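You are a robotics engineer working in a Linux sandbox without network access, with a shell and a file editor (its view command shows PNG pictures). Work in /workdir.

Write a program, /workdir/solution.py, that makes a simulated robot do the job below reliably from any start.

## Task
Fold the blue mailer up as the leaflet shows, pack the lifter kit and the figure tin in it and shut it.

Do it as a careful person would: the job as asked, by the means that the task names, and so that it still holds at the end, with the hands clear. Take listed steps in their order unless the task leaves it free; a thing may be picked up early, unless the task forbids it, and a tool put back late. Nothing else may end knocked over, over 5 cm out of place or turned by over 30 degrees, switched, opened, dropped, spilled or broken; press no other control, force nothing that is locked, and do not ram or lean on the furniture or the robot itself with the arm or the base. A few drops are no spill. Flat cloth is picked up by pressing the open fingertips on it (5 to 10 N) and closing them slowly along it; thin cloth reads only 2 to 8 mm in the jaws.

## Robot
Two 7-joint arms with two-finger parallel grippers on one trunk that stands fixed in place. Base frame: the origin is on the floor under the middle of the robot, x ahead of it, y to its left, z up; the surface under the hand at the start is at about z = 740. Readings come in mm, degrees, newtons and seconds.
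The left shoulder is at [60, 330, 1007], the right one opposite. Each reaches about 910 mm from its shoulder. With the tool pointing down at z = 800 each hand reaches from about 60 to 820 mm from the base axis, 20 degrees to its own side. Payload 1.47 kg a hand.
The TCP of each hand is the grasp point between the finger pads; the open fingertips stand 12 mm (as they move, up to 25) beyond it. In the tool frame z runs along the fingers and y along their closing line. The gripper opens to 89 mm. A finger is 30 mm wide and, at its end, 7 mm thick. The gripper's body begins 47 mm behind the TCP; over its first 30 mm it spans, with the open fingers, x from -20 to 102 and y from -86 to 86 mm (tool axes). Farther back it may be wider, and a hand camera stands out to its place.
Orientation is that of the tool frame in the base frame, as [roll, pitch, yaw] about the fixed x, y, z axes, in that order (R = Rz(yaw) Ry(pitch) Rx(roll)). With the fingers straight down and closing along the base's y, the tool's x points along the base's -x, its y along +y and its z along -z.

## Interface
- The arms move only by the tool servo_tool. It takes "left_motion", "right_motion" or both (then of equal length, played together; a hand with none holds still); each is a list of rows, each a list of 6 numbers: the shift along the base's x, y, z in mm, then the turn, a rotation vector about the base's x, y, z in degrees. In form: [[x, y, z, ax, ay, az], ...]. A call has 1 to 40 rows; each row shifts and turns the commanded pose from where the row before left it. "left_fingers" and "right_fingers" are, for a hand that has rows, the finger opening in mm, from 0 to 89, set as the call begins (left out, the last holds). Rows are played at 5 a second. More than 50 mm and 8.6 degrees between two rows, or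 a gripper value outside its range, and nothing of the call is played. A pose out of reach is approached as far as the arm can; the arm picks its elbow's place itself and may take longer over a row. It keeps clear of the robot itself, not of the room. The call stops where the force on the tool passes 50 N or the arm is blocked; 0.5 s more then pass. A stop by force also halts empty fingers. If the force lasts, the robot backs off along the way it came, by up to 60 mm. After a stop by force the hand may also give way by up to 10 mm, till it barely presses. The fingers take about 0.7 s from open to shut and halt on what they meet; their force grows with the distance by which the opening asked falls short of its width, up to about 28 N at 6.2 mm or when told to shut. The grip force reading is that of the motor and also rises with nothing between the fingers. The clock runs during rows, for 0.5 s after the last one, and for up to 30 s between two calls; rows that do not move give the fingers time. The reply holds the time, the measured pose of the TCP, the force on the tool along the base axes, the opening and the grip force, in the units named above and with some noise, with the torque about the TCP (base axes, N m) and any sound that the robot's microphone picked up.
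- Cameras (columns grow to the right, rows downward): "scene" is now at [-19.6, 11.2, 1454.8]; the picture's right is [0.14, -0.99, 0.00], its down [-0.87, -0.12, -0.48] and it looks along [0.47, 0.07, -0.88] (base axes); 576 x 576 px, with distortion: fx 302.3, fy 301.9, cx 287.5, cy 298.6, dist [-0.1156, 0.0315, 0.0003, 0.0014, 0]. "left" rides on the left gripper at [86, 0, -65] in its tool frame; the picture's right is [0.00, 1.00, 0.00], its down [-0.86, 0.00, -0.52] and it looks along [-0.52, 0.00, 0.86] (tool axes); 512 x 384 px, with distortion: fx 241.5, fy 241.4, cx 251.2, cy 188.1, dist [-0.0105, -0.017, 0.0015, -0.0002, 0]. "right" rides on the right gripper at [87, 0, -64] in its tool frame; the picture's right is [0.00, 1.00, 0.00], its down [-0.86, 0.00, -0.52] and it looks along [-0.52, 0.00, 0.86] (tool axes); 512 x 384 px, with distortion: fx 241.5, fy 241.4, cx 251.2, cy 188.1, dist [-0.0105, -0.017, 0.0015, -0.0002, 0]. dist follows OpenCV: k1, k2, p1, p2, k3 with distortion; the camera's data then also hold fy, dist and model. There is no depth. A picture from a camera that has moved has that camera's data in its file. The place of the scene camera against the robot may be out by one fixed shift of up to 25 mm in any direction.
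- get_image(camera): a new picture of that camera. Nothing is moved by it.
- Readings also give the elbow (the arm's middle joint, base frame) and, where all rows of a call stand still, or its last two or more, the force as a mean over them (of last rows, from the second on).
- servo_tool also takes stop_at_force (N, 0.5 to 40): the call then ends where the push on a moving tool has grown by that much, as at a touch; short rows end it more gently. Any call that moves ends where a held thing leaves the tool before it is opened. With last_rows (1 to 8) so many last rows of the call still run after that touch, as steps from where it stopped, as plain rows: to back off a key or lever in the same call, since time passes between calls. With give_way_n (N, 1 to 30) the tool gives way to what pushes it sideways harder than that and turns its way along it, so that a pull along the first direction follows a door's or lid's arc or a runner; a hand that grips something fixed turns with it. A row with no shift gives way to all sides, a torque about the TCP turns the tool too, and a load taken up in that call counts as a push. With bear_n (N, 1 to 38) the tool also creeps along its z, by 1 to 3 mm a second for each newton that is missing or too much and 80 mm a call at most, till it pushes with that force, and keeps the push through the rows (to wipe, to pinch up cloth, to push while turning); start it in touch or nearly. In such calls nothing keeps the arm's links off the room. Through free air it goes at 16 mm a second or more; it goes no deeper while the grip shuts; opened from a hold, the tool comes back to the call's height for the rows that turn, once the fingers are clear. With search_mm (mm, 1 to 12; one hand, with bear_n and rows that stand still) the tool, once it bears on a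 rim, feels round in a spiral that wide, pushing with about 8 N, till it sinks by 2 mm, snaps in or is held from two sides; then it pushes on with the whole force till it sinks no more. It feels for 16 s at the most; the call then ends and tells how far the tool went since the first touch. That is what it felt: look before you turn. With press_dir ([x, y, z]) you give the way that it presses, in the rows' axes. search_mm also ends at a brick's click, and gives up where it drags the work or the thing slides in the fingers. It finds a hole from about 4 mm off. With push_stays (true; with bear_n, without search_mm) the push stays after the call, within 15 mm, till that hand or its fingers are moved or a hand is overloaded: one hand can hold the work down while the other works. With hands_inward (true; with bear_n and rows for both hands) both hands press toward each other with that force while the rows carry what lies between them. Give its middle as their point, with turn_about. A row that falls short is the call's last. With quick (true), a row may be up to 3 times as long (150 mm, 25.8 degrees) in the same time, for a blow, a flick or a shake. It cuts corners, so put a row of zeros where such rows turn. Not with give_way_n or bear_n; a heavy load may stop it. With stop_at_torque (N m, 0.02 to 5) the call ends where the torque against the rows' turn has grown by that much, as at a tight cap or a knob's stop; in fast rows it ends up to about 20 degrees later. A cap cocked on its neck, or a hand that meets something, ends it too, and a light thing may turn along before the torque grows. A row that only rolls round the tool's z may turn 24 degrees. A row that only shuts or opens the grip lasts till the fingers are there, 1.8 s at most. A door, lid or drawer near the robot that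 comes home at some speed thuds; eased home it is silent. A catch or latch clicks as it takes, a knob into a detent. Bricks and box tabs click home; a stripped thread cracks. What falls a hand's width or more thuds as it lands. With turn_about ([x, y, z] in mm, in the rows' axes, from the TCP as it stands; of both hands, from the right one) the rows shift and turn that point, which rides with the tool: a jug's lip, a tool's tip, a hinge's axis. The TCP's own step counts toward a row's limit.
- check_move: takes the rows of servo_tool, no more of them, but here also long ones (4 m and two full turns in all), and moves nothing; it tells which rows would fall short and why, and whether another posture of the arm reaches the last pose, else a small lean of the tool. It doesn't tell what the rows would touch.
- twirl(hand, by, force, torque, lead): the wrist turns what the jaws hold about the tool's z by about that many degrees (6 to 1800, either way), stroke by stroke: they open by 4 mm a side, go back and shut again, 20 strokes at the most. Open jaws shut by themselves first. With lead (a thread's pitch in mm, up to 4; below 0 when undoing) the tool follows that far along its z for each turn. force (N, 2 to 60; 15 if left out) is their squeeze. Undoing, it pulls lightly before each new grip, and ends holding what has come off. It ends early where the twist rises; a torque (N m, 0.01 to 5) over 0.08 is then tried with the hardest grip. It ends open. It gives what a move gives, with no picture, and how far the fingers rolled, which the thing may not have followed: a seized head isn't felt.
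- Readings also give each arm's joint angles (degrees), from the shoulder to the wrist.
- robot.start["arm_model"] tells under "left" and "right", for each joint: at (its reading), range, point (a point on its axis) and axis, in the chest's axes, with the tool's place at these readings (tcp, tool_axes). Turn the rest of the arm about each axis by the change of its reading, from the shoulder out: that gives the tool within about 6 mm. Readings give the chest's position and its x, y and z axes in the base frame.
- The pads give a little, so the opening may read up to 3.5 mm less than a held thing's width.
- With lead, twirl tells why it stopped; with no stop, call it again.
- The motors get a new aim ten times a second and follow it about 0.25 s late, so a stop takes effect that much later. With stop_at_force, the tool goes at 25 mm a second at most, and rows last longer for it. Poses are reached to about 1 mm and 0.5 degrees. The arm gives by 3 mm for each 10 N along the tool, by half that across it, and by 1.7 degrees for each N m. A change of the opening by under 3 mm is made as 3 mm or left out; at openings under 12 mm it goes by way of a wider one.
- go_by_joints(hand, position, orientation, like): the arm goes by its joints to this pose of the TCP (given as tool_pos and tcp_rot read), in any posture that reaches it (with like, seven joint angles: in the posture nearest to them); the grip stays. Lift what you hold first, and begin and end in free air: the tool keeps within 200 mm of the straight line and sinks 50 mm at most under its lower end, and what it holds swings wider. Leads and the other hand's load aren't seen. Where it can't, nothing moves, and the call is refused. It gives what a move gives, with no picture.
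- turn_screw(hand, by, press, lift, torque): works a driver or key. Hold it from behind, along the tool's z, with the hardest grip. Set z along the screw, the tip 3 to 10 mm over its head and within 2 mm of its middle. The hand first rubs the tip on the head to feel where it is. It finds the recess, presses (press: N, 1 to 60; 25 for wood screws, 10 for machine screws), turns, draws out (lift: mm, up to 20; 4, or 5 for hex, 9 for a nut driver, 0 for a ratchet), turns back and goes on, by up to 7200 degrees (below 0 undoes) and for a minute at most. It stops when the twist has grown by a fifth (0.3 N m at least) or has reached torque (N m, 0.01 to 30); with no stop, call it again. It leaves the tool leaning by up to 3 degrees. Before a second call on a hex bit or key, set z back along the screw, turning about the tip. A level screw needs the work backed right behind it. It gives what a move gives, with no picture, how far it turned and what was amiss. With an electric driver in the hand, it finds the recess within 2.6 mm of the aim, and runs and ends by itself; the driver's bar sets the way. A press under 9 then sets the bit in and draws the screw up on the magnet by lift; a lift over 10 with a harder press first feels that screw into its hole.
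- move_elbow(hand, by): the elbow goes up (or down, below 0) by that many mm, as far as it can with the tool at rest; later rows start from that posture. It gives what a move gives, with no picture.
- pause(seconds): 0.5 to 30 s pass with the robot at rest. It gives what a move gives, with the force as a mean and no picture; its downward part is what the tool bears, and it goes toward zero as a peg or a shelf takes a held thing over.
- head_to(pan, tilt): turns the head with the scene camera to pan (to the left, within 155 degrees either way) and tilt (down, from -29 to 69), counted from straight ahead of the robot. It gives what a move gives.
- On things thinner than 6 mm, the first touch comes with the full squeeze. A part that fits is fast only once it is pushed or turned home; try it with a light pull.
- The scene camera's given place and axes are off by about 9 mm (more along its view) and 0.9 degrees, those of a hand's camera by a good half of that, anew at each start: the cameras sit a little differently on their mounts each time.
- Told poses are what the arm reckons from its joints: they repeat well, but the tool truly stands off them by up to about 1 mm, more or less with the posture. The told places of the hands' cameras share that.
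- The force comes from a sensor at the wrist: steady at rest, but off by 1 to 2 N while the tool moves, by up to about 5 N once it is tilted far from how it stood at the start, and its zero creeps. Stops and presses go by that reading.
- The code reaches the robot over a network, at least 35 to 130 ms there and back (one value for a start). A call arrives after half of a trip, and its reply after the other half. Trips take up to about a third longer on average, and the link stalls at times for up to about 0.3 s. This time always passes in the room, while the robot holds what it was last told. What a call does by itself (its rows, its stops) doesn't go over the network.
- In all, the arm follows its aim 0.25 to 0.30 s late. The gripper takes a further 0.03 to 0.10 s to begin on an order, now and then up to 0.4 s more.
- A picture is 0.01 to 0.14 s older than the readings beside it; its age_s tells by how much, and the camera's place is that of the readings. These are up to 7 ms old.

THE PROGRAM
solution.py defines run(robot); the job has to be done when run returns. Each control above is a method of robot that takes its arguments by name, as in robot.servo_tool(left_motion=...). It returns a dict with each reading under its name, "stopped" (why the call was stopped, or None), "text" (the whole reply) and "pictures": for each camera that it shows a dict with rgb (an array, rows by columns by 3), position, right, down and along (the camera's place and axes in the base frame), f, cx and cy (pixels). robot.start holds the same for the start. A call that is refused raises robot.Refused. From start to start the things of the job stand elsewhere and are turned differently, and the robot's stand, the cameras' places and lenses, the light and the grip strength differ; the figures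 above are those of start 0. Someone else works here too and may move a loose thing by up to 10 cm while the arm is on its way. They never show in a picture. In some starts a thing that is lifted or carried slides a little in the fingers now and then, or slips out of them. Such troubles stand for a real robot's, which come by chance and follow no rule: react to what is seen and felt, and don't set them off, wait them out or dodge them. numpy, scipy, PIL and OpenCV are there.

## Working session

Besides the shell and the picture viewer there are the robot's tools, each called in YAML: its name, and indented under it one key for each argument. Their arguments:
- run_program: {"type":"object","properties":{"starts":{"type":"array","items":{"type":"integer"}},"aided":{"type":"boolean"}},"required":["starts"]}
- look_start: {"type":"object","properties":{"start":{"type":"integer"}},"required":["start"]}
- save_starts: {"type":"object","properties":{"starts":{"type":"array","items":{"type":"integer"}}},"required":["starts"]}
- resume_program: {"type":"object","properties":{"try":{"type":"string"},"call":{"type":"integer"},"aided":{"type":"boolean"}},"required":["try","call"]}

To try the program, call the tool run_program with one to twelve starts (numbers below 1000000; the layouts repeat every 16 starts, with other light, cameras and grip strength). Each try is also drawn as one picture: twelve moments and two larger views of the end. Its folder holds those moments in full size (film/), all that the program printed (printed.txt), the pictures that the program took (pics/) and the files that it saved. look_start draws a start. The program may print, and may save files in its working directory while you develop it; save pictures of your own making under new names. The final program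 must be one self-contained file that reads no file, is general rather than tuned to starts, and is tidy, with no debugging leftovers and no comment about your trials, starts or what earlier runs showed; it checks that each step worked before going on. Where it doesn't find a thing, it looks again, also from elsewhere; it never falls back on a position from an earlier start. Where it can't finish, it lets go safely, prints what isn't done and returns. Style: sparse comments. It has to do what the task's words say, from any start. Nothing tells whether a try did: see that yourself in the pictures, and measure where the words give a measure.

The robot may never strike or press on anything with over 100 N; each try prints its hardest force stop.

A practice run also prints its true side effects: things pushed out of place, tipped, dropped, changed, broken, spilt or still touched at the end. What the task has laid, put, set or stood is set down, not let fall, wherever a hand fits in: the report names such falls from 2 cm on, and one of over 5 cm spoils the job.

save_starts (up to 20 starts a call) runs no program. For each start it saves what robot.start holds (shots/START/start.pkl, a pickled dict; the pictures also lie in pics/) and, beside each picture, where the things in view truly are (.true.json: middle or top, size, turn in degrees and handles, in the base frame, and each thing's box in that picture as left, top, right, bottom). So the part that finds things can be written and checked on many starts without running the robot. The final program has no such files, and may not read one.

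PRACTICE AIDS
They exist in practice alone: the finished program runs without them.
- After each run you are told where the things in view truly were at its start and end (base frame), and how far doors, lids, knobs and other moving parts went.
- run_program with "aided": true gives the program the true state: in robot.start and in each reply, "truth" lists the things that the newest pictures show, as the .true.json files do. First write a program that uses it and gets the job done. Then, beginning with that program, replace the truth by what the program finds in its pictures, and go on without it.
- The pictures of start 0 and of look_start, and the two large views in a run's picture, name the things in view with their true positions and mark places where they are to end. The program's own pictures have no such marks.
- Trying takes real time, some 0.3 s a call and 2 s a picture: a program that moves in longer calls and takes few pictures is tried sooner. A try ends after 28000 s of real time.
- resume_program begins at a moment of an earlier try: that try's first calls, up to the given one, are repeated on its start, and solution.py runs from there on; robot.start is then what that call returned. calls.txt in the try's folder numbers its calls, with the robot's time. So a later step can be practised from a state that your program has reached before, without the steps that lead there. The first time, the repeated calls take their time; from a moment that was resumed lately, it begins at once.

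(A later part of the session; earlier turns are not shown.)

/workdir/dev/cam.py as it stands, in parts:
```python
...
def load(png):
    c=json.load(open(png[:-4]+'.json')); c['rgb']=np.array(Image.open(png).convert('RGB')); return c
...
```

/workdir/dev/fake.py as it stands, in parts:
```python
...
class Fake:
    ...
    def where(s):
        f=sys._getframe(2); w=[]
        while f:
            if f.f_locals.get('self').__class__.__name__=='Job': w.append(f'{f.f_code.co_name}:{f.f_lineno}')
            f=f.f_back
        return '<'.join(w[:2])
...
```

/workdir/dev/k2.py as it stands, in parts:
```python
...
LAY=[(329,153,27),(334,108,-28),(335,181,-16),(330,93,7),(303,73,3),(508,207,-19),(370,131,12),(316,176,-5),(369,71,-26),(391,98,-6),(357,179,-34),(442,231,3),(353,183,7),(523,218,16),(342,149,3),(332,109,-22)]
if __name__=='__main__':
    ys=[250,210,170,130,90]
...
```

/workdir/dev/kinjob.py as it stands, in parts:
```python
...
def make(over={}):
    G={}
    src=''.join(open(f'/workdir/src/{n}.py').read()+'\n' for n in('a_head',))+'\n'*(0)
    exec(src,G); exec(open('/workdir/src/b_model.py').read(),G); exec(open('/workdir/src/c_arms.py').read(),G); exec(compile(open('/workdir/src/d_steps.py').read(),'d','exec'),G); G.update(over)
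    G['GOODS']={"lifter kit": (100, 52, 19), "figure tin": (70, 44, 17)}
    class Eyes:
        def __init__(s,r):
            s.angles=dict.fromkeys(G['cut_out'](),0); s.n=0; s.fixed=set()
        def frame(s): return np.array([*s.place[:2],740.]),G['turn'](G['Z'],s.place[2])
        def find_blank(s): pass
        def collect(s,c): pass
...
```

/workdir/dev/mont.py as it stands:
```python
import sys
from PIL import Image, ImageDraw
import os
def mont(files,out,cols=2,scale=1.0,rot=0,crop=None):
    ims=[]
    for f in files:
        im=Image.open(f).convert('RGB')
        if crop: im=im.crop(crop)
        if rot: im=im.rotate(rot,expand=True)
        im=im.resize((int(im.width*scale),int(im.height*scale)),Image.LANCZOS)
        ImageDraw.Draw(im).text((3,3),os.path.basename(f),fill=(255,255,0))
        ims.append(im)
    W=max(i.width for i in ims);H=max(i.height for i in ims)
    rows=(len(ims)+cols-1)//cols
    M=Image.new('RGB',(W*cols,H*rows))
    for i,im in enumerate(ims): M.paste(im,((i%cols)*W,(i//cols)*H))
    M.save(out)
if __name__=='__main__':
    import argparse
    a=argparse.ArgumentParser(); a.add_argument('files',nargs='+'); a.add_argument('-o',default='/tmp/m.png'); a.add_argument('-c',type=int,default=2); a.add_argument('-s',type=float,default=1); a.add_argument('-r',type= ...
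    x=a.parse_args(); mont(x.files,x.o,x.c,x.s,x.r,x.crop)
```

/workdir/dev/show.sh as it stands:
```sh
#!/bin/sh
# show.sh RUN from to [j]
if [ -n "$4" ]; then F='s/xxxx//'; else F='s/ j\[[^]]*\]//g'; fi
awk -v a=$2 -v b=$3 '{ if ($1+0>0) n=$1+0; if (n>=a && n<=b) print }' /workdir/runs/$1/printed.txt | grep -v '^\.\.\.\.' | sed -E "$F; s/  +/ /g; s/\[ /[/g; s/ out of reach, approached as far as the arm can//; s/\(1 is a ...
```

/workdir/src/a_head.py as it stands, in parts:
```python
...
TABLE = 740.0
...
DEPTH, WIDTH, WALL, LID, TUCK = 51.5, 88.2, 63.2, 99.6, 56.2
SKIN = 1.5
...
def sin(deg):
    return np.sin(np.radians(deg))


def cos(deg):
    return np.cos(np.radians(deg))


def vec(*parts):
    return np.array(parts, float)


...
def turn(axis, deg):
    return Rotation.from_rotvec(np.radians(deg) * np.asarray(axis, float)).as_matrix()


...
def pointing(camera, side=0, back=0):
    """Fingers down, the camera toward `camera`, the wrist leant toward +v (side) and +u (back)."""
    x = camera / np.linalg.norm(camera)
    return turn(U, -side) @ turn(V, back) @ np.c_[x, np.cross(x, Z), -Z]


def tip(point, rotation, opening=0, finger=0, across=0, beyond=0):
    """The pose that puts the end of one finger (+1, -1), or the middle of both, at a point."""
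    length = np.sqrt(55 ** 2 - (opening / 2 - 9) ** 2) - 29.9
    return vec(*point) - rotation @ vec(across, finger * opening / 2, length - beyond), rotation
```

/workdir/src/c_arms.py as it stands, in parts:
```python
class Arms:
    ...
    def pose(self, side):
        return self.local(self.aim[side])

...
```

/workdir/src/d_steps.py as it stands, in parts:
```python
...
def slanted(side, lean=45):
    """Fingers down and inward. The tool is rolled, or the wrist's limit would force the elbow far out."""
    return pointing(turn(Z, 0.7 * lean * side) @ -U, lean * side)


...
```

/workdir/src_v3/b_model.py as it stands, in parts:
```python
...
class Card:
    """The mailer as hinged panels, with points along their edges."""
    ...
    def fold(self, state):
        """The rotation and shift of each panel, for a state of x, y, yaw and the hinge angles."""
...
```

View /tmp/m.png

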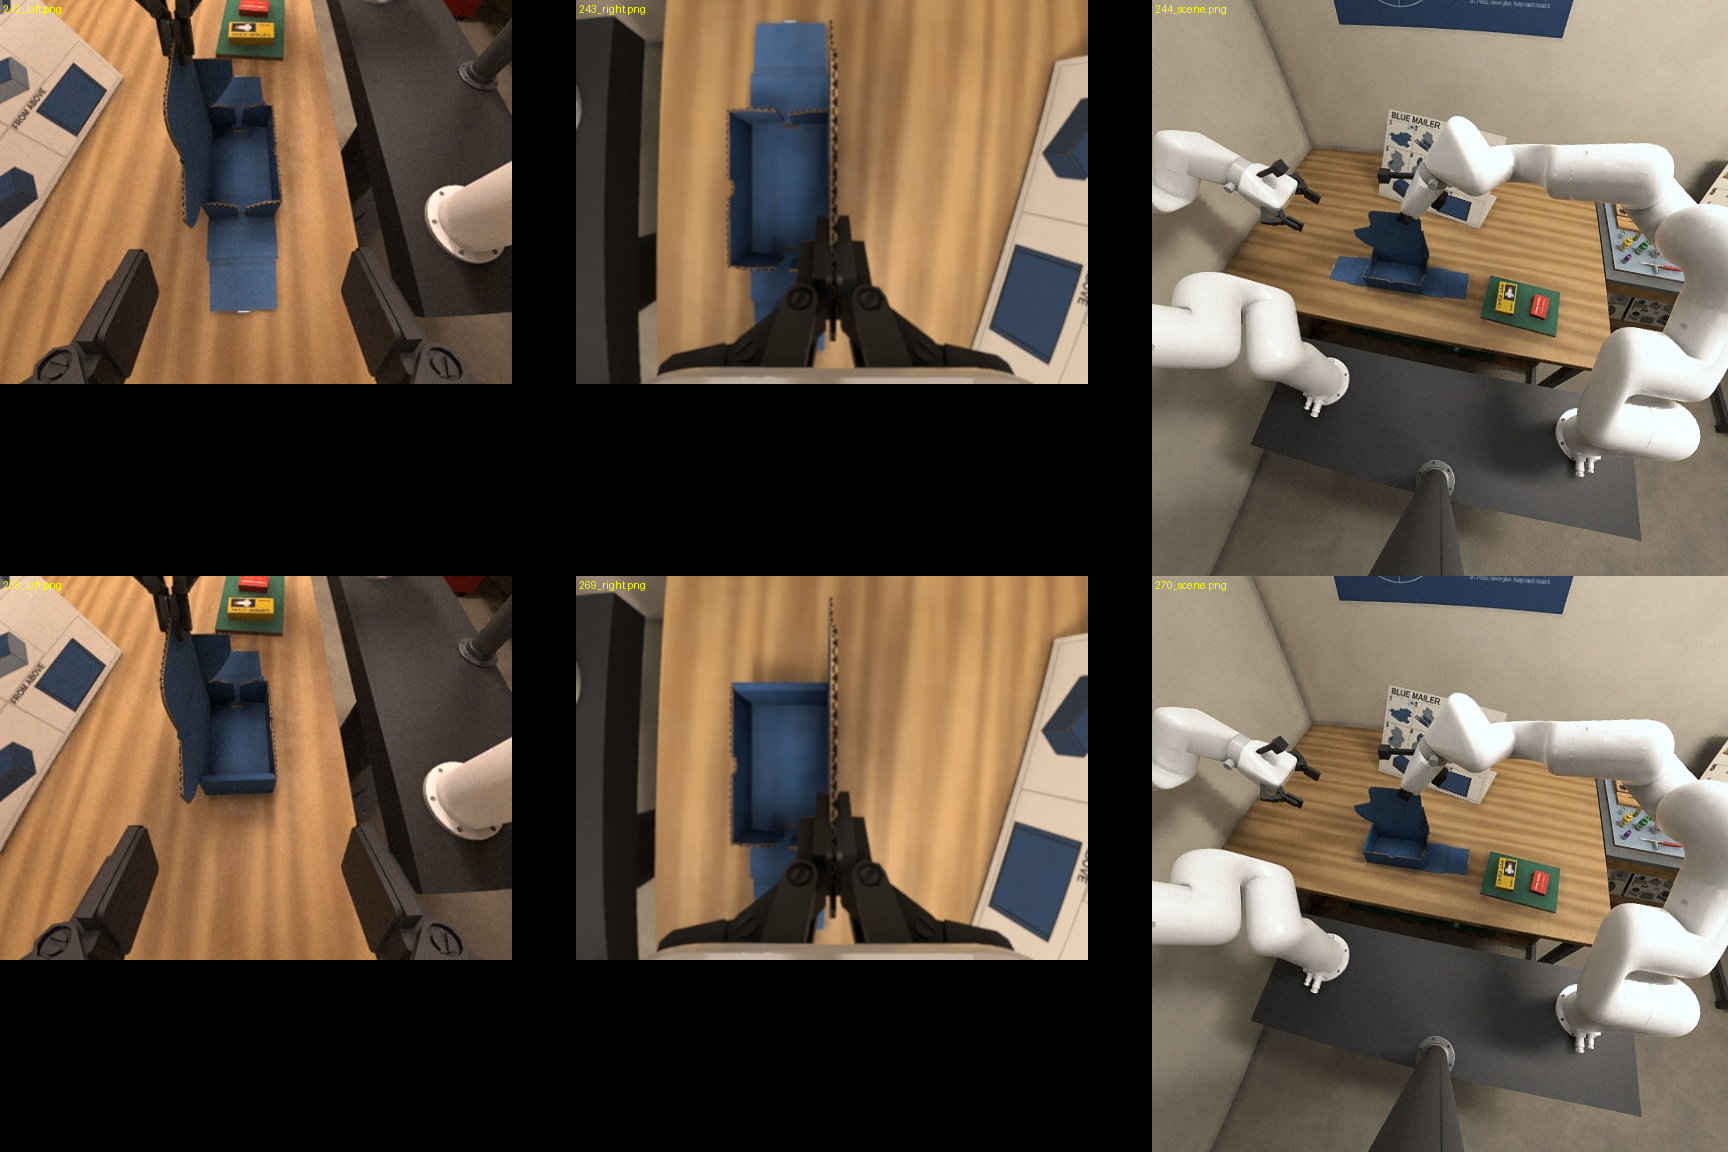

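```bash
cd /workdir; python3 dev/mont.py runs/057_start226/pics/{142,155,159,165,172,200,204}_scene.png runs/057_start226/pics/{153,157,170,198}_left.png runs/057_start226/pics/171_right.png -c 4 -s 0.75 -o /tmp/m.png; W=190 dev/show.sh 057_start226 120 200 j | grep -v "^[0-9]* rest"
```

```text
120 fold_back_wall:918 l[30.1 -13.2 53.6] e[4.2 0. 4. ] F[3.6 -0.2 10.4] w0.0 j[-58 39 70 132 -19 46 -155] 
122 fold_back_wall:921 l[120.2 -11.7 216.9] e[0.5 -0. -0.3] F[1.2 0.2 -1. ] w0.0 j[-71 27 89 119 -10 55 -157] 
129 LOOK fold_back_wall:925 [408.4 193.7 2.8] err [0.4 0.7 -0.2] q [670 36] front*=85/nan back*=80/nan earRf=-1/-9 1s
130 pinch:751<fold_ears:946 l[-60.6 67.3 106.3] e[-0.4 -0.2 -1. ] F[1.3 -0.7 -1.1] w54.8 j[-145 33 137 169 16 34 -105] 
133 LOOK confirm:724<fold_ears:946 [408.7 193.6 2.9] err [0.7 0.6 -0.1] q [474 55] front*=84/84 earRf=-2/-9 0s
134 pinch:753<fold_ears:946 l[-57.5 40. 60.1] e[-0.1 -0. 0.4] F[1.3 -0.5 -0.7] w54.8 j[-109 61 85 165 -66 34 -49] 
135 pinch:754<fold_ears:946 l[-57.5 40.1 60.2] e[-0.1 0.1 0.5] F[1.4 -0.4 -1. ] w2.9 j[-109 61 85 165 -66 34 -49] 
136 fold_ears:947 l[-51.3 39.9 60.4] e[0.2 -0.1 0.4] F[1.2 -0.1 -1.4] w2.9 j[-105 62 86 161 -59 40 -50] 
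139 LOOK fold_ears:949 [409.3 193.8 3. ] err [0.3 -0.2 -0. ] q [410 22] back*=78/80 0s
140 park:729<fold_ears:951 go_by_joints right [-128 45 129 124 -19 85 -105] [-20.0, -501.0, 1237.0] 
141 SPOT lifter kit scene (([396.2, -104.3, 749.3]), 3) miss 0.85 err (([-0.8, 2.7, -0.2]), (4.5))
142 SPOT figure tin scene (([389.2, -205.5, 749.5]), 174) miss 0.34 err (([0.2, 1.5, -0. ]), (2.9))
PLACE False [409.3 193.8 3. ] -> [420. 230. 2.]
143 slide_to:811<fold_ears:954 l[-38.4 76.5 60.5] e[0.4 0.1 0.5] F[0.8 -0.4 -0.8] w2.9 j[-109 65 86 158 -56 45 -58] 
146 LOOK confirm:724<fold_ears:954 [424.7 228.8 2.1] err [4.7 -1.2 0.1] q [263 27] back*=75/78 0s
150 get_ready:740<fold_ears:958 go_by_joints right [-60 49 93 142 -23 21 -106] [214.1, -494.9, 1201.2] 
151 fold_flap:937<fold_ears:958 r[82.1 -177.9 32.1] e[-0.1 0.3 -0.1] F[-0. -0.5 0.1] w0.0 j[-27 65 60 117 -30 13 -115] 
152 fold_flap:938<fold_ears:958 r[82.1 -137.7 32.4] e[-0.1 0.5 0.2] F[-0.7 -0.1 0.3] w0.0 j[-20 65 58 112 -29 12 -112] 
153 fold_flap:939<fold_ears:958 r[23.7 -66.5 31.7] e[-0.6 -0.9 -0.5] F[-1.2 -4.2 1.1] w0.0 j[-6 60 52 114 -28 2 -103] 
155 fold_flap:941<fold_ears:958 r[-24.3 -220.4 189.6] e[-0.3 -0.4 -0.4] F[-0.1 -0.3 0.7] w0.0 j[-60 50 93 142 -26 21 -104] 
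156 get_ready:740<fold_ears:958 go_by_joints right [-60 49 93 142 -24 21 -105] [214.9, -494.0, 1201.0] 
157 fold_flap:937<fold_ears:958 r[-82.1 -178.4 31.3] e[0.1 -0.2 -0.9] F[-0. -0.6 0.2] w0.0 j[-24 48 55 147 -27 -13 -107] 
158 fold_flap:938<fold_ears:958 r[-82.4 -138. 33.2] e[-0.2 0.3 1. ] F[0.3 -0.5 0. ] w0.0 j[-14 47 53 142 -24 -15 -105] 
159 fold_flap:939<fold_ears:958 r[-17.8 -70.9 33.4] e[0.2 -0.2 1.2] F[0.4 -0.8 0.2] w0.0 j[-5 55 51 123 -24 -5 -103] 
161 fold_flap:941<fold_ears:958 r[-24.8 -220.3 191. ] e[-0.8 -0.3 1. ] F[-0.4 -0.4 0.2] w0.0 j[-61 48 94 142 -21 20 -107] 
165 let_go:758<fold_ears:961 l[-56.6 41.4 60.6] e[-0. 0. 0.6] F[1.2 -0.5 -1.1] w49.6 j[-109 64 86 158 -56 45 -58] 
171 LOOK fold_ears:962 [420.1 230.4 2. ] err [1.1 0.4 -0. ] q [702 33] front*=85/nan back*=73/nan earRf*=82/83 earRb*=77/78 7s
172 pinch:751<fold_ears:946 r[-61. -78.9 98.8] e[-0.8 0. 0.3] F[-0.4 -0.5 0.2] w54.8 j[-7 38 58 136 -10 -10 -48] 
175 LOOK confirm:724<fold_ears:946 [420.8 230.2 2. ] err [1.8 0.2 0. ] q [454 93] front*=85/85 5s
176 pinch:753<fold_ears:946 r[-56.3 -39.8 60.8] e[0.7 0.2 1.1] F[-0.6 -0.5 0.3] w54.8 j[7 44 48 128 -9 -14 -49] 
177 pinch:754<fold_ears:946 r[-56.3 -39.8 60.8] e[0.7 0.2 1.1] F[-0.1 -0.6 0.4] w2.9 j[7 44 48 128 -9 -14 -49] 
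178 fold_ears:947 r[-50.9 -39.7 61. ] e[0.6 0.3 1. ] F[-0.4 -0.1 0.3] w2.9 j[2 48 52 125 -10 -8 -49] 
181 LOOK fold_ears:949 [422.3 229.8 2. ] err [1.3 -0.2 -0. ] q [401 68] back*=72/73 5s
182 get_ready:740<fold_ears:958 go_by_joints left [-125 47 94 129 -5 74 -165] [-19.0, 532.9, 1209.9] 
183 fold_flap:937<fold_ears:958 l[81.9 178.1 32.3] e[-0.3 -0.1 0.1] F[1.8 -0.6 -1.9] w0.0 j[-90 64 67 119 -21 54 -159] 
184 fold_flap:938<fold_ears:958 l[82.1 138.2 32.9] e[-0.1 -0. 0.7] F[1.4 -0.5 -2. ] w0.0 j[-88 63 68 124 -21 49 -156] 
185 fold_flap:939<fold_ears:958 l[23.8 65.2 33.2] e[-0.6 -0.4 1. ] F[1. 0.2 -1.8] w0.0 j[-93 59 70 141 -23 37 -151] 
187 fold_flap:941<fold_ears:958 l[-24.9 219.8 190.9] e[-0.9 -0.2 0.9] F[2.1 -0.3 -1.5] w0.0 j[-125 55 96 130 -12 75 -159] 
188 get_ready:740<fold_ears:958 go_by_joints left [-125 47 94 130 -5 74 -165] [-19.9, 534.0, 1207.9] 
189 fold_flap:937<fold_ears:958 l[-82.8 176.9 32.5] e[-0.6 -1.3 0.3] F[1.8 -0.4 -1.6] w0.0 j[-126 64 75 147 -34 57 -159] 
190 fold_flap:938<fold_ears:958 l[-81.5 138.3 32.3] e[0.7 0.1 0.1] F[1.2 -0.5 -1.8] w0.0 j[-124 64 75 152 -35 51 -155] 
191 fold_flap:939<fold_ears:958 l[-17.3 71.2 32.4] e[0.6 0.4 0.2] F[2. 0.3 -1.6] w0.0 j[-104 65 72 147 -36 40 -144] 
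193 fold_flap:941<fold_ears:958 l[-22.8 220.7 190.4] e[1.2 0.7 0.4] F[0.9 -0.7 -1.9] w0.0 j[-123 63 97 129 -19 77 -152] 
197 let_go:758<fold_ears:961 r[-52.4 -39.5 60.7] e[0.5 0.1 0.7] F[-0.2 -0.6 0.2] w50.4 j[2 48 52 125 -10 -7 -48] 
```

View /tmp/m.png

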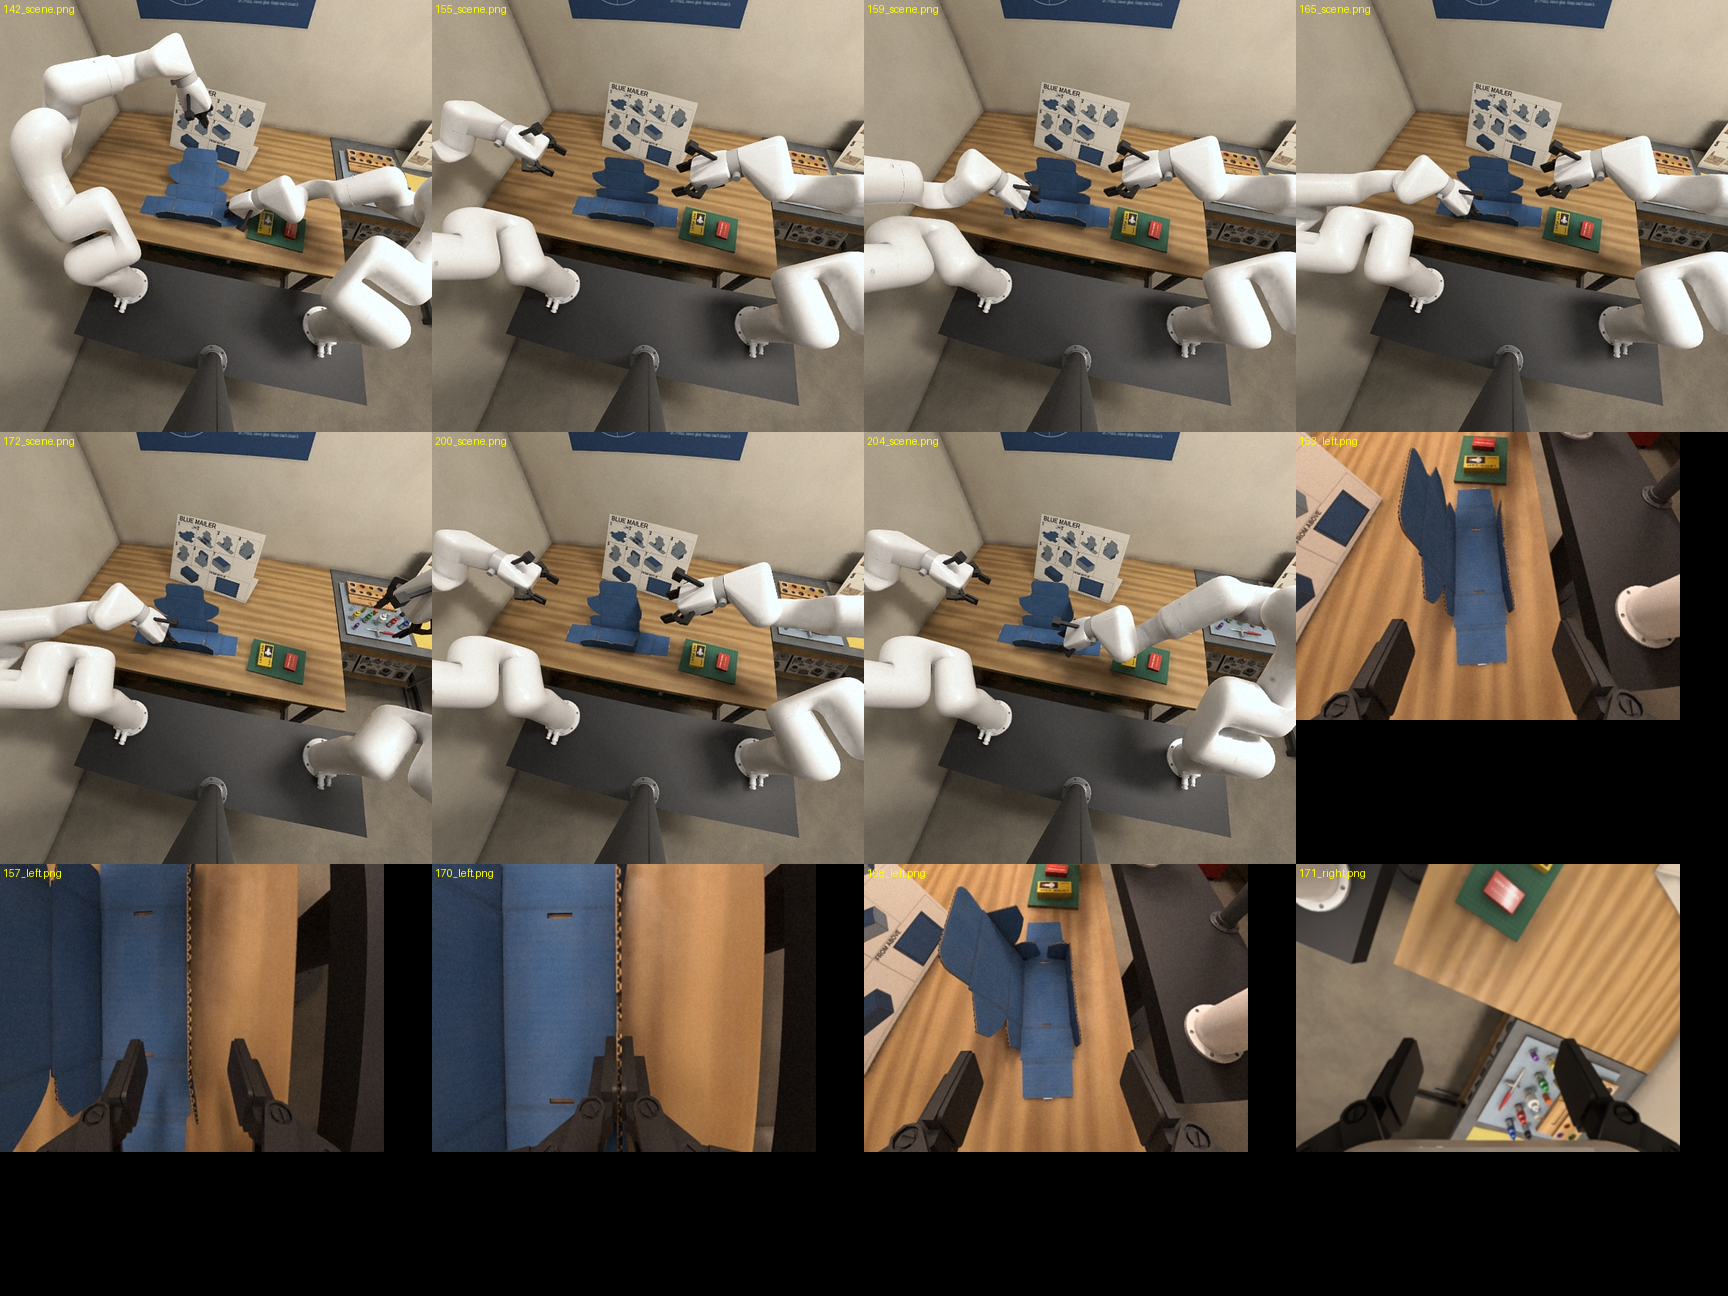

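```bash
cd /workdir; for r in 224 229 232; do echo == $r; W=200 dev/show.sh 057_start$r 170 250 | grep -E "roll_side:10(0[3-9]|1[0-6]|22)" | head -${N:-22} | sed 's/roll_side://'; done; echo; grep -n "def roll_side" -A48 src_v1/d_steps.py | head -80
```

```text
== 224
208 1003 l[-24.2 247.9 80.8] e[-0.2 -0.3 -0.3] F[1.3 -0. 0.9] w0.0 
209 1004 l[-24. 248.2 33.4] e[0. -0. 0.3] F[1.6 -0.1 1.2] w0.0 r[57.2 -53.4 229.9] e[-0.5 -0.6 0.1] F[-0.5 -0.1 0. ] w2.7 
210 1005 l[-24. 218.6 30.3] e[-0. 1.4 1.1] F[1.9 2.9 2. ] w0.0 
211 1006 r[59.8 -37.6 221.5] e[2.1 -2.3 7.5] F[0.1 -7.2 10.4] w3.2 
212 1007 l[-24.1 140.1 127.6] e[-0.1 0.6 1. ] F[2.1 1.1 1. ] w0.0 
213 1008 l[-37.3 136.7 114.7] e[-0.2 0.6 0.3] F[1.9 1.1 1.7] w49.7 
214 1009 l[-24.4 71.1 91.3] e[-0.4 -0.1 0.9] F[1.5 -0.7 1.8] w49.7 
215 1011 l[-23.7 84.2 34.1] e[0.3 -0.8 1.4] F[0.9 -2.9 3.5] w50.5 
216 1016 l[-23.7 81.6 34.9] e[0.3 -1.4 2.2] F[0.5 -4.8 5.9] w29.2 
217 1016 l[-23.4 83.2 35.2] e[0.6 0.2 2.5] F[1. -1.6 6.6] w18.9 
218 1016 l[-24.1 84.7 34.7] e[-0.1 -0.3 2. ] F[-1.9 0.9 8.5] w9.2 
223 1022 l[-24.3 84. 89.6] e[-0.3 -1. 5.2] F[-5. -0.4 16.2] w0.0 heard: click
250 1003 r[-23.8 -249. 81.5] e[0.2 -0.8 0.4] F[-0.3 0.2 0.7] w0.0 
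== 229
181 1003 l[-24.1 248. 80.4] e[-0.1 -0.2 -0.7] F[0.7 0.4 -0.1] w0.0 
182 1004 l[-24.4 247.9 33.3] e[-0.4 -0.3 0.2] F[0.3 -0.2 0. ] w0.0 r[56.2 -51.3 229.6] e[-0.5 0.2 -0.3] F[-0.8 0. 0.7] w3.2 
183 1005 l[-24.2 217.1 30. ] e[-0.2 -0.1 0.8] F[0.3 -0.1 -0.4] w0.0 
184 1006 r[60.3 -34.3 223.7] e[3.6 -0.3 9.7] F[0.8 -4.9 14.6] w2.9 
185 1007 l[-24.7 139.5 127. ] e[-0.7 -0. 0.4] F[0.4 -0. -0.5] w0.0 
186 1008 l[-37.4 135.6 115. ] e[-0.3 -0.6 0.6] F[0.5 -0.2 -0.3] w49.6 
187 1009 l[-24.4 71.5 91. ] e[-0.4 0.3 0.6] F[0. 0.2 -0.2] w49.6 
188 1011 l[-24.3 84.8 33.2] e[-0.3 -0.2 0.5] F[0.1 0.1 -0.1] w49.6 
189 1016 l[-24.5 83. 33.4] e[-0.5 -0. 0.7] F[0.1 0.2 0. ] w27.5 
190 1016 l[-24.7 82.9 33.4] e[-0.7 -0.1 0.7] F[-0.1 0.1 0. ] w15.7 
191 1016 l[-25. 86.4 33.1] e[-1. 1.4 0.4] F[-0.6 3.1 0.6] w2.9 
221 1003 l[-23.6 248.2 81.2] e[0.4 -0. 0.1] F[0.8 -0.4 0.3] w0.0 
222 1004 l[-24.1 248.3 33.1] e[-0.1 0.1 0. ] F[0.3 -0.4 -0.4] w0.0 r[56.2 -52.1 229.9] e[-0.5 -0.3 -0. ] F[-0.3 0.3 0.6] w2.9 
223 1005 l[-23.8 219.4 29.5] e[0.2 2.1 0.3] F[0.5 2.3 -0.3] w0.0 
224 1006 r[60.7 -37. 222.1] e[4. -2.7 8.1] F[0.5 -8.3 12.3] w3.2 
225 1007 l[-24.5 139.8 127. ] e[-0.5 0.3 0.4] F[0.8 0.2 -0.6] w0.0 
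226 1008 l[-37.1 136. 114.4] e[-0.1 -0.1 0. ] F[0.1 0.3 -0.3] w49.6 
227 1009 l[-24.3 71.5 90.8] e[-0.3 0.3 0.4] F[0.5 -0.3 1.5] w49.6 
228 1011 l[-23.6 84.3 33.7] e[0.4 -0.7 1. ] F[0.3 -1.9 2.7] w49.9 
229 1016 l[-23.1 81.4 33.9] e[0.9 -1.6 1.2] F[-0.5 -4. 5.1] w28.8 
230 1016 l[-22.8 82.9 34.6] e[1.2 -0.1 1.9] F[-2.9 -0.5 10.7] w20.5 
231 1016 l[-24. 85.5 33.6] e[-0. 0.5 0.9] F[-4.5 3.2 13.2] w9.3 
== 232
226 1003 l[-23.8 248.5 81.2] e[0.2 0.3 0.1] F[0.2 0.1 0. ] w0.0 
227 1004 l[-24.8 247.9 32.8] e[-0.8 -0.3 -0.3] F[0.1 -0. -0.1] w0.0 r[56. -52.3 229.3] e[-0.2 0.7 -0.5] F[-1. -0.1 -0.4] w2.9 
228 1005 l[-24.3 216.5 29.4] e[-0.3 -0.8 0.2] F[0.3 0.9 -0.4] w0.0 
229 1006 r[56.5 -34.3 215. ] e[0.2 1.1 1. ] F[-0.5 -0.3 2.7] w2.9 
230 1007 l[-24.2 139.2 126.2] e[-0.2 -0.3 -0.4] F[0.3 0.8 -0.6] w0.0 
231 1008 l[-37.5 135.3 114.3] e[-0.5 -0.8 -0.1] F[0.1 0.5 -0.3] w49.6 
232 1009 l[-24.1 70.1 91. ] e[-0.1 -1.1 0.6] F[0.1 -0.5 1.4] w49.9 
233 1011 l[-24.1 84.3 32.7] e[-0.1 -0.7 -0. ] F[-0.1 -0.8 0.7] w49.9 
234 1016 l[-22.5 79.4 34. ] e[1.5 -3.6 1.3] F[-0.1 -4.4 3.7] w29.1 
235 1016 l[-22.2 81.4 34.3] e[1.8 -1.6 1.6] F[-1.1 1.3 9.7] w21.6 
236 1016 l[-23.3 84.2 33.8] e[0.7 -0.8 1.1] F[-0.1 0. 3.8] w9.1 
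241 1022 l[-24.5 83.8 89.7] e[-0.5 -1.2 5.3] F[-6.4 0.1 15.9] w0.0 heard: click

262:    def roll_side(self, side, first):
263-        """Raises a side wall and rolls its inner wall over the ears; the other hand holds the tuck flap."""
264-        arms, leaning, upright = self.arms, pointing(-U, 45 * side), pointing(-U)
265-
266-        def at(v, z, rotation, opening=0, finger=0):
267-            return tip((-24, side * v, z), rotation, opening, finger)
268-
269-        def raising(angle, opening=0):
270-            return at(WIDTH + 113 * cos(angle) + 5 * sin(angle),
271-                      SKIN + 113 * sin(angle) - 5 * cos(angle) * min(1, angle / 45), leaning, opening, -side)
272-
273-        def rolling(angle):
274-            radius, gap = np.interp(angle, [90, 180], [50, 42]), np.interp(angle, [90, 180], [SKIN, 3])
275-            rotation = pointing(-U, side * np.interp(angle, [90, 170], [45, 0]))
276-            return at(WIDTH + radius * cos(angle) + gap * sin(angle),
277-                      RIM + radius * sin(angle) - gap * cos(angle), rotation, 50, -side)
278-
279-        held = arms.pose(-side)
280-        pivot, roll = (220, 4.5) if first else (WIDTH, 6.5)
281-        arms.fly(side, [ready_pose(side), at(250, 70, leaning)], 0)
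282-        arms.play({side: [at(250, 12, leaning)], -side: [swing(held, vec(0, -side * pivot, 0), U, side * roll)]}, step=15)
283-        arms.move(side, [at(200, 8, leaning)], step=15)
284-        arms.move(-side, [shifted(held, 0, 0, -2)], step=5)
285-        arms.move(side, [raising(a) for a in sweep(4, 75, 4)])
286-        arms.move(side, [raising(75, w) for w in (17, 34, 50)] + [raising(a, 50) for a in sweep(75, 84, 3)], 50)
287-        arms.move(side, [rolling(a) for a in sweep(80, 180, 4)])
288-        arms.clicked = False
289-        arms.move(side, [at(v, z, upright, 50) for v, z in ((71, 40), (75, 30), (85, 20), (85, 10))], step=4)
290-        for v, width in ((83, 28), (83, 16), (85, 0)):
291-            arms.move(side, [at(v, 10, upright, 50)] * 4, width)
292-        thickness = arms.opening(side)
293-        arms.grip(side, 40)
294-        arms.fly(side, [at(85, 80, upright, 40)])
295-        arms.grip(side, 0)
296-        arms.move(side, [at(85, 71, upright)])
297-        arms.nudge(side, 0, 0, -11, step=1.5)
298-        self.rest({side: [at(85, 110, upright), (vec(-24, 230 * side, 200), upright)]})
299-        arms.move(-side, [held])
300-        self.angles.update({("outer", side): 90, ("top", side): 90, ("inner", side): 90, "front": 89,
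301-                            ("ear", side, 1): 90, ("ear", side, -1): 90})
302-        self.look(("outer", side), ("inner", side))
303-        if not (arms.clicked and 7.5 < thickness < 12):
304-            raise Failed(f"the {HAND[side]} wall has not clicked home")
305-
306-    def fold_wing(self, side):
307-        self.fold_flap(side, vec(DEPTH, side * 77, 122), -1, [42, 32, 36, 43], 159)
308-        self.rest({side: []})
309-        self.angles["wing", side] = 89
310-        self.look(("wing", side))
```

```bash
cd /workdir; python3 - <<'E'
import pickle,numpy as np
for r,a,b in(('226',215,236),('229',181,190),('232',226,232)):
    L=pickle.load(open(f'runs/057_start{r}/log.pkl','rb'))
    print(r)
    for l in L:
        if a<=l['n']<=b:
            o=l['o']; print(l['n'],l['where'][:15],'L',o['left_tool_pos'],o['left_ft_force'],'R',o['right_tool_pos'],o['right_ft_force'],o['right_moment'],o['right_tcp_rot'],o['right_gripper_width'])
E
```

```text
226
215 roll_side:1003 L [387.5, 476.1, 821.6] [1.1, -0.4, -1.1] R [474.6, 196.8, 956.2] [-0.4, -1.1, 4.0] [-0.06, -0.02, -0.07] [-179.7, -30.3, 91.5] 2.9
216 roll_side:1004 L [388.3, 478.5, 773.0] [1.3, -0.5, -0.9] R [474.4, 179.4, 969.5] [-1.0, -0.5, 0.3] [-0.05, -0.08, -0.11] [-179.5, -34.5, 91.8] 2.9
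217 roll_side:1005 L [389.3, 448.8, 769.7] [1.7, 2.4, -1.3] R [475.1, 177.0, 968.3] [0.0, -3.2, -0.2] [-0.54, -0.04, 0.14] [-179.8, -33.3, 92.0] 3.1
218 roll_side:1006 L [389.3, 448.9, 769.9] [1.3, 3.3, -1.0] R [476.4, 194.8, 962.1] [0.0, -7.2, 11.1] [-0.18, -0.01, 0.23] [179.8, -29.8, 92.1] 3.1
219 roll_side:1007 L [391.4, 370.0, 866.6] [1.4, -0.1, -2.0] R [475.6, 197.0, 959.8] [-0.4, -3.0, 7.5] [0.3, -0.05, -0.03] [-180.0, -30.8, 91.7] 2.9
220 roll_side:1008 L [378.5, 365.6, 854.3] [1.4, 0.2, -1.8] R [475.6, 197.1, 959.7] [-0.1, -2.9, 7.2] [0.34, -0.01, -0.03] [-180.0, -30.9, 91.7] 2.9
221 roll_side:1009 L [392.9, 300.8, 830.9] [0.6, -0.2, 2.5] R [475.3, 197.3, 959.5] [-0.1, -2.1, 6.9] [0.35, -0.02, -0.03] [-180.0, -30.9, 91.7] 2.9
222 roll_side:1011 L [393.1, 313.7, 773.3] [0.1, -2.7, 4.2] R [474.9, 197.8, 958.2] [0.0, -0.8, 4.7] [0.6, 0.02, -0.14] [-179.9, -31.2, 91.5] 3.1
223 roll_side:1016 L [393.4, 310.6, 774.2] [-0.5, -5.4, 6.8] R [473.3, 199.5, 955.7] [-0.4, 4.4, 2.2] [0.45, -0.01, -0.3] [-179.7, -30.9, 91.3] 3.1
224 roll_side:1016 L [394.0, 312.8, 774.8] [-1.3, -0.7, 10.4] R [472.8, 199.1, 955.8] [-0.4, 4.8, 2.0] [0.16, -0.05, -0.37] [180.0, -30.7, 91.6] 3.1
225 roll_side:1016 L [393.5, 314.7, 774.2] [0.4, -2.1, 7.4] R [473.6, 197.5, 955.7] [-0.4, 0.9, 4.4] [0.09, 0.03, -0.12] [180.0, -30.5, 91.8] 2.9
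226 roll_side:1018 L [393.0, 314.7, 774.3] [0.3, 0.1, 0.4] R [474.7, 196.6, 955.6] [-0.3, -1.2, 5.1] [-0.28, 0.02, -0.04] [180.0, -30.5, 91.9] 2.9
227 roll_side:1019 L [392.0, 315.2, 843.1] [0.0, 0.2, 0.4] R [474.6, 196.7, 955.6] [-0.3, -1.4, 4.8] [-0.17, 0.0, -0.05] [180.0, -30.5, 91.9] 2.9
228 roll_side:1020 L [392.2, 315.2, 843.4] [0.1, -0.1, 0.4] R [474.6, 196.7, 955.6] [0.2, 0.9, 2.9] [0.52, -0.02, -0.08] [-180.0, -30.6, 91.9] 2.9
229 roll_side:1021 L [393.8, 313.9, 836.0] [0.3, 0.0, 0.9] R [474.5, 196.6, 955.6] [0.3, -0.3, 3.2] [0.47, 0.0, -0.06] [180.0, -30.5, 91.9] 2.9
230 roll_side:1022 L [394.3, 313.5, 830.0] [-2.7, -0.1, 14.7] R [474.2, 196.6, 955.5] [0.0, -0.2, 3.6] [0.19, 0.01, -0.05] [180.0, -30.5, 91.9] 2.9
231 roll_side:1023 L [393.2, 314.3, 849.5] [0.2, 0.0, 0.5] R [474.5, 196.6, 955.5] [-0.5, -1.2, 4.8] [-0.16, 0.01, -0.05] [180.0, -30.5, 91.9] 2.9
232 rest:734<roll_s L [388.9, 459.3, 940.5] [0.3, -0.3, 0.4] R [474.7, 196.6, 955.5] [-0.3, -1.2, 4.2] [0.33, 0.03, -0.04] [-179.9, -30.5, 91.9] 2.9
234 rest:737<roll_s L [399.3, 429.5, 999.9] [1.8, -0.7, -1.9] R [474.7, 196.7, 955.4] [-0.3, -1.0, 5.1] [-0.23, -0.01, -0.04] [-180.0, -30.6, 91.9] 2.9
235 roll_side:1027 L [399.3, 429.6, 999.9] [1.7, -0.7, -1.9] R [474.8, 196.6, 955.5] [0.0, -0.3, 1.6] [0.23, -0.01, -0.05] [-179.9, -30.5, 91.9] 2.9
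229
181 roll_side:1003 L [382.5, 395.6, 820.4] [0.7, 0.4, -0.1] R [470.0, 116.0, 956.3] [-0.3, -0.1, 0.7] [0.02, -0.03, -0.04] [-179.7, -29.9, 91.3] 2.9
182 roll_side:1004 L [382.2, 395.5, 773.3] [0.3, -0.2, 0.0] R [469.5, 98.2, 969.6] [-0.8, 0.0, 0.7] [-0.11, -0.08, -0.06] [-179.7, -34.6, 91.6] 3.2
183 roll_side:1005 L [383.1, 364.7, 770.0] [0.3, -0.1, -0.4] R [470.7, 98.0, 970.2] [-0.2, -0.5, 0.5] [-0.08, -0.03, -0.03] [-180.0, -34.6, 91.7] 2.9
184 roll_side:1006 L [382.9, 364.2, 770.1] [0.5, -0.5, -0.5] R [473.2, 115.3, 963.7] [0.9, -4.9, 14.6] [0.52, 0.0, -0.01] [179.7, -31.5, 91.4] 2.9
185 roll_side:1007 L [384.4, 287.1, 867.0] [0.4, 0.0, -0.5] R [473.1, 115.5, 963.6] [1.0, -4.5, 14.7] [0.42, -0.02, -0.02] [179.6, -31.5, 91.5] 2.9
186 roll_side:1008 L [371.8, 282.9, 855.0] [0.5, -0.2, -0.3] R [473.0, 115.6, 963.6] [1.0, -4.4, 15.0] [0.38, -0.02, -0.03] [179.6, -31.5, 91.5] 2.9
187 roll_side:1009 L [386.2, 219.1, 831.0] [0.0, 0.2, -0.2] R [472.9, 115.8, 963.6] [0.9, -4.2, 15.0] [0.32, -0.02, -0.03] [179.6, -31.3, 91.5] 2.9
188 roll_side:1011 L [386.0, 232.4, 773.2] [0.1, 0.1, -0.1] R [472.8, 115.9, 963.4] [0.9, -3.7, 14.7] [0.33, -0.05, -0.04] [179.6, -31.3, 91.6] 2.9
189 roll_side:1016 L [385.8, 230.6, 773.4] [0.1, 0.2, 0.0] R [472.8, 115.9, 963.4] [1.0, -3.9, 14.9] [0.29, -0.03, -0.03] [179.6, -31.3, 91.6] 2.9
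190 roll_side:1016 L [385.6, 230.5, 773.4] [-0.1, 0.1, 0.0] R [472.8, 115.9, 963.4] [1.0, -3.7, 14.8] [0.3, -0.04, -0.02] [179.6, -31.3, 91.6] 2.9
232
226 roll_side:1003 L [381.1, 376.4, 821.2] [0.2, 0.1, 0.0] R [470.9, 96.9, 955.3] [-0.6, -0.2, -0.3] [0.03, -0.13, -0.01] [-179.8, -29.8, 91.9] 2.9
227 roll_side:1004 L [380.1, 375.8, 772.8] [0.1, 0.0, -0.1] R [471.9, 78.8, 969.3] [-1.0, -0.1, -0.4] [-0.01, -0.11, -0.04] [179.8, -34.4, 91.9] 2.9
228 roll_side:1005 L [381.7, 344.4, 769.4] [0.3, 0.9, -0.4] R [472.0, 78.8, 969.5] [-0.9, -0.9, -0.3] [-0.09, -0.1, 0.05] [179.8, -34.2, 92.0] 2.9
229 roll_side:1006 L [381.6, 344.5, 769.2] [0.3, 0.3, -0.9] R [471.7, 96.8, 955.0] [-0.5, -0.3, 2.7] [0.07, -0.07, 0.03] [179.7, -29.9, 92.3] 2.9
230 roll_side:1007 L [384.7, 267.2, 866.2] [0.3, 0.8, -0.6] R [471.5, 96.8, 954.9] [-0.6, 0.0, 2.7] [0.05, -0.1, 0.05] [179.7, -29.9, 92.3] 3.2
231 roll_side:1008 L [371.5, 262.8, 854.3] [0.1, 0.5, -0.3] R [471.5, 96.7, 954.9] [-0.7, 0.1, 3.0] [0.0, -0.09, 0.02] [179.7, -29.8, 92.3] 2.9
232 roll_side:1009 L [387.3, 198.1, 831.0] [0.1, -0.5, 1.4] R [471.6, 96.2, 954.6] [-0.5, -0.8, 3.3] [0.02, -0.07, 0.09] [179.7, -29.8, 92.3] 3.2
```

```bash
cd /workdir; cat > dev/wingclear.py <<'E'
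import numpy as np,sys
src=''.join(open(f'/workdir/src/{n}.py').read() for n in('a_head','b_model','b_eyes','c_arms','d_steps'))
exec(src)
card=Card()
def hull():
    prof=[(4.6,0),(7,-20),(9,-37),(20,-44),(35,-52),(51,-61),(51,-72),(45,-85),(40,-100),(40,-160)]
    P=[]
    for (y0,z0),(y1,z1) in zip(prof,prof[1:]):
        for t in np.linspace(0,1,8):
            y,z=y0+t*(y1-y0),z0+t*(z1-z0); w=15 if z>-40 else 19 if z>-100 else 38
            for s in(1,-1):
                for x in np.linspace(-w,w,7): P.append((x,s*y,z+24.5))
            for s in(1,-1):
                for yy in np.linspace(-y,y,7): P.append((s*w,yy,z+24.5))
    for x in(20,50,75,113):
        for y in(-21,21):
            for z in(-65,-97): P.append((x,y,z))
    return np.array(P)
P=hull()
def clear(pose,back,name):
    ang=dict.fromkeys(card.names,0); ang['back']=back; ang['front']=90
    R,S=card.fold(np.r_[0,0,0,list(ang.values())]); k=card.names.index(name)
    q=(pose[0]+P@pose[1].T+TABLE*Z-S[k])@R[k]
    out=np.float32(card.outlines[k][:,:2])
    d=np.array([-cv2.pointPolygonTest(out,(float(a),float(b)),True) for a,b in q[:,:2]])
    h=np.abs(q[:,2]-SKIN)-SKIN
    return np.where(h>0,np.hypot(np.maximum(d,0),h),d).min()
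def push(side,rot,angle,radius,gap=0,toward=-1,root=None):
    along = vec(toward * sin(angle), side * cos(angle), 0)
    normal = vec(-toward * cos(angle), side * sin(angle), 0)
    offset = SKIN + np.abs(normal @ rot) @ (15, 4.6, 0) + gap
    return tip(vec(DEPTH,85*side,15) + radius * along + offset * normal, rot)
if __name__=='__main__':
  A=[0,10,20,30,40,50,60,70,80,90,120,163]
  for nm,rot,angs,rad in[('plain',lambda a:pointing(-U,45),[0,60,90,137],[36,28,32,43]),('twist',lambda a:slanted(1),[0,60,90,137],[36,28,32,43]),
      ('twist r40',lambda a:slanted(1),[0,45,90,137],[40,40,32,43]),
      ('twist r42',lambda a:slanted(1),[0,50,90,137],[42,42,32,43]),
      ('fwd15',lambda a:turn(V,-15)@slanted(1),[0,60,90,137],[36,28,32,43]),
      ('fwd15 r40',lambda a:turn(V,-15)@slanted(1),[0,45,90,137],[40,40,32,43]),
      ('yaw15 r40',lambda a:turn(Z,15)@slanted(1),[0,45,90,137],[40,40,32,43]),
      ('lean52 r40',lambda a:turn(U,-7)@slanted(1),[0,45,90,137],[40,40,32,43]),
      ]:
    for back in(72,80,88):
        print(f'{nm:11}',back,[int(round(clear(push(1,rot(a),a,np.interp(a,angs,rad),14*(i==0)),back,('wing',1)))) for i,a in enumerate([0]+A)],'low',round(min((push(1,rot(a),a,36)[0]+P@rot(a).T)[:,2].min() for a in A),1))
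E
python3 dev/wingclear.py
```

```text
plain       72 [0, 1, 2, 5, 11, 16, 20, 23, 25, 26, 27, 32, 16] low 11.6
plain       80 [2, 2, 3, 3, 2, 4, 8, 12, 15, 12, 12, 18, 4] low 11.6
plain       88 [7, 3, 4, 4, 2, 0, 0, 1, 7, 9, 1, 4, 3] low 11.6
twist       72 [6, 1, 3, 6, 8, 9, 9, 8, 7, 10, 13, 13, 3] low 6.6
twist       80 [19, 7, 3, 1, 3, 4, 4, 3, 3, 2, 2, 5, -2] low 6.6
twist       88 [21, 18, 14, 9, 3, -2, -2, -2, -3, -4, -2, -15, -25] low 6.6
twist r40   72 [8, 3, 8, 13, 16, 18, 18, 15, 13, 13, 13, 13, 3] low 6.6
twist r40   80 [21, 9, 5, 7, 10, 13, 13, 11, 7, 3, 2, 5, -2] low 6.6
twist r40   88 [25, 20, 16, 10, 6, 7, 7, 5, 2, 1, -2, -15, -25] low 6.6
twist r42   72 [8, 4, 10, 14, 18, 20, 20, 17, 15, 14, 13, 13, 3] low 6.6
twist r42   80 [22, 10, 7, 9, 12, 15, 15, 12, 8, 4, 2, 5, -2] low 6.6
twist r42   88 [27, 21, 16, 11, 8, 9, 9, 6, 3, 1, -2, -15, -25] low 6.6
fwd15       72 [3, 8, 11, 13, 15, 16, 18, 21, 25, 30, 33, 37, 28] low 9.6
fwd15       80 [1, 4, 7, 9, 11, 11, 11, 10, 13, 18, 22, 23, 14] low 9.6
fwd15       88 [13, 1, 2, 4, 6, 6, 6, 5, 3, 6, 9, 9, -20] low 9.6
fwd15 r40   72 [6, 11, 16, 20, 22, 26, 28, 30, 31, 33, 33, 37, 28] low 9.6
fwd15 r40   80 [4, 7, 12, 15, 18, 20, 19, 19, 20, 21, 22, 23, 14] low 9.6
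fwd15 r40   88 [15, 4, 7, 11, 13, 15, 14, 11, 8, 9, 9, 9, -20] low 9.6
yaw15 r40   72 [6, 7, 13, 18, 23, 27, 28, 27, 25, 23, 21, 24, 12] low 6.6
yaw15 r40   80 [18, 8, 7, 10, 15, 19, 20, 20, 18, 15, 11, 13, 1] low 6.6
yaw15 r40   88 [20, 18, 15, 11, 9, 10, 12, 11, 10, 7, 3, 2, -21] low 6.6
lean52 r40  72 [13, 12, 17, 21, 24, 26, 25, 22, 19, 16, 13, 17, 0] low 5.6
lean52 r40  80 [25, 15, 15, 16, 19, 21, 20, 18, 14, 10, 5, 6, -15] low 5.6
lean52 r40  88 [35, 25, 21, 18, 15, 15, 14, 12, 8, 4, 1, -6, -15] low 5.6
```

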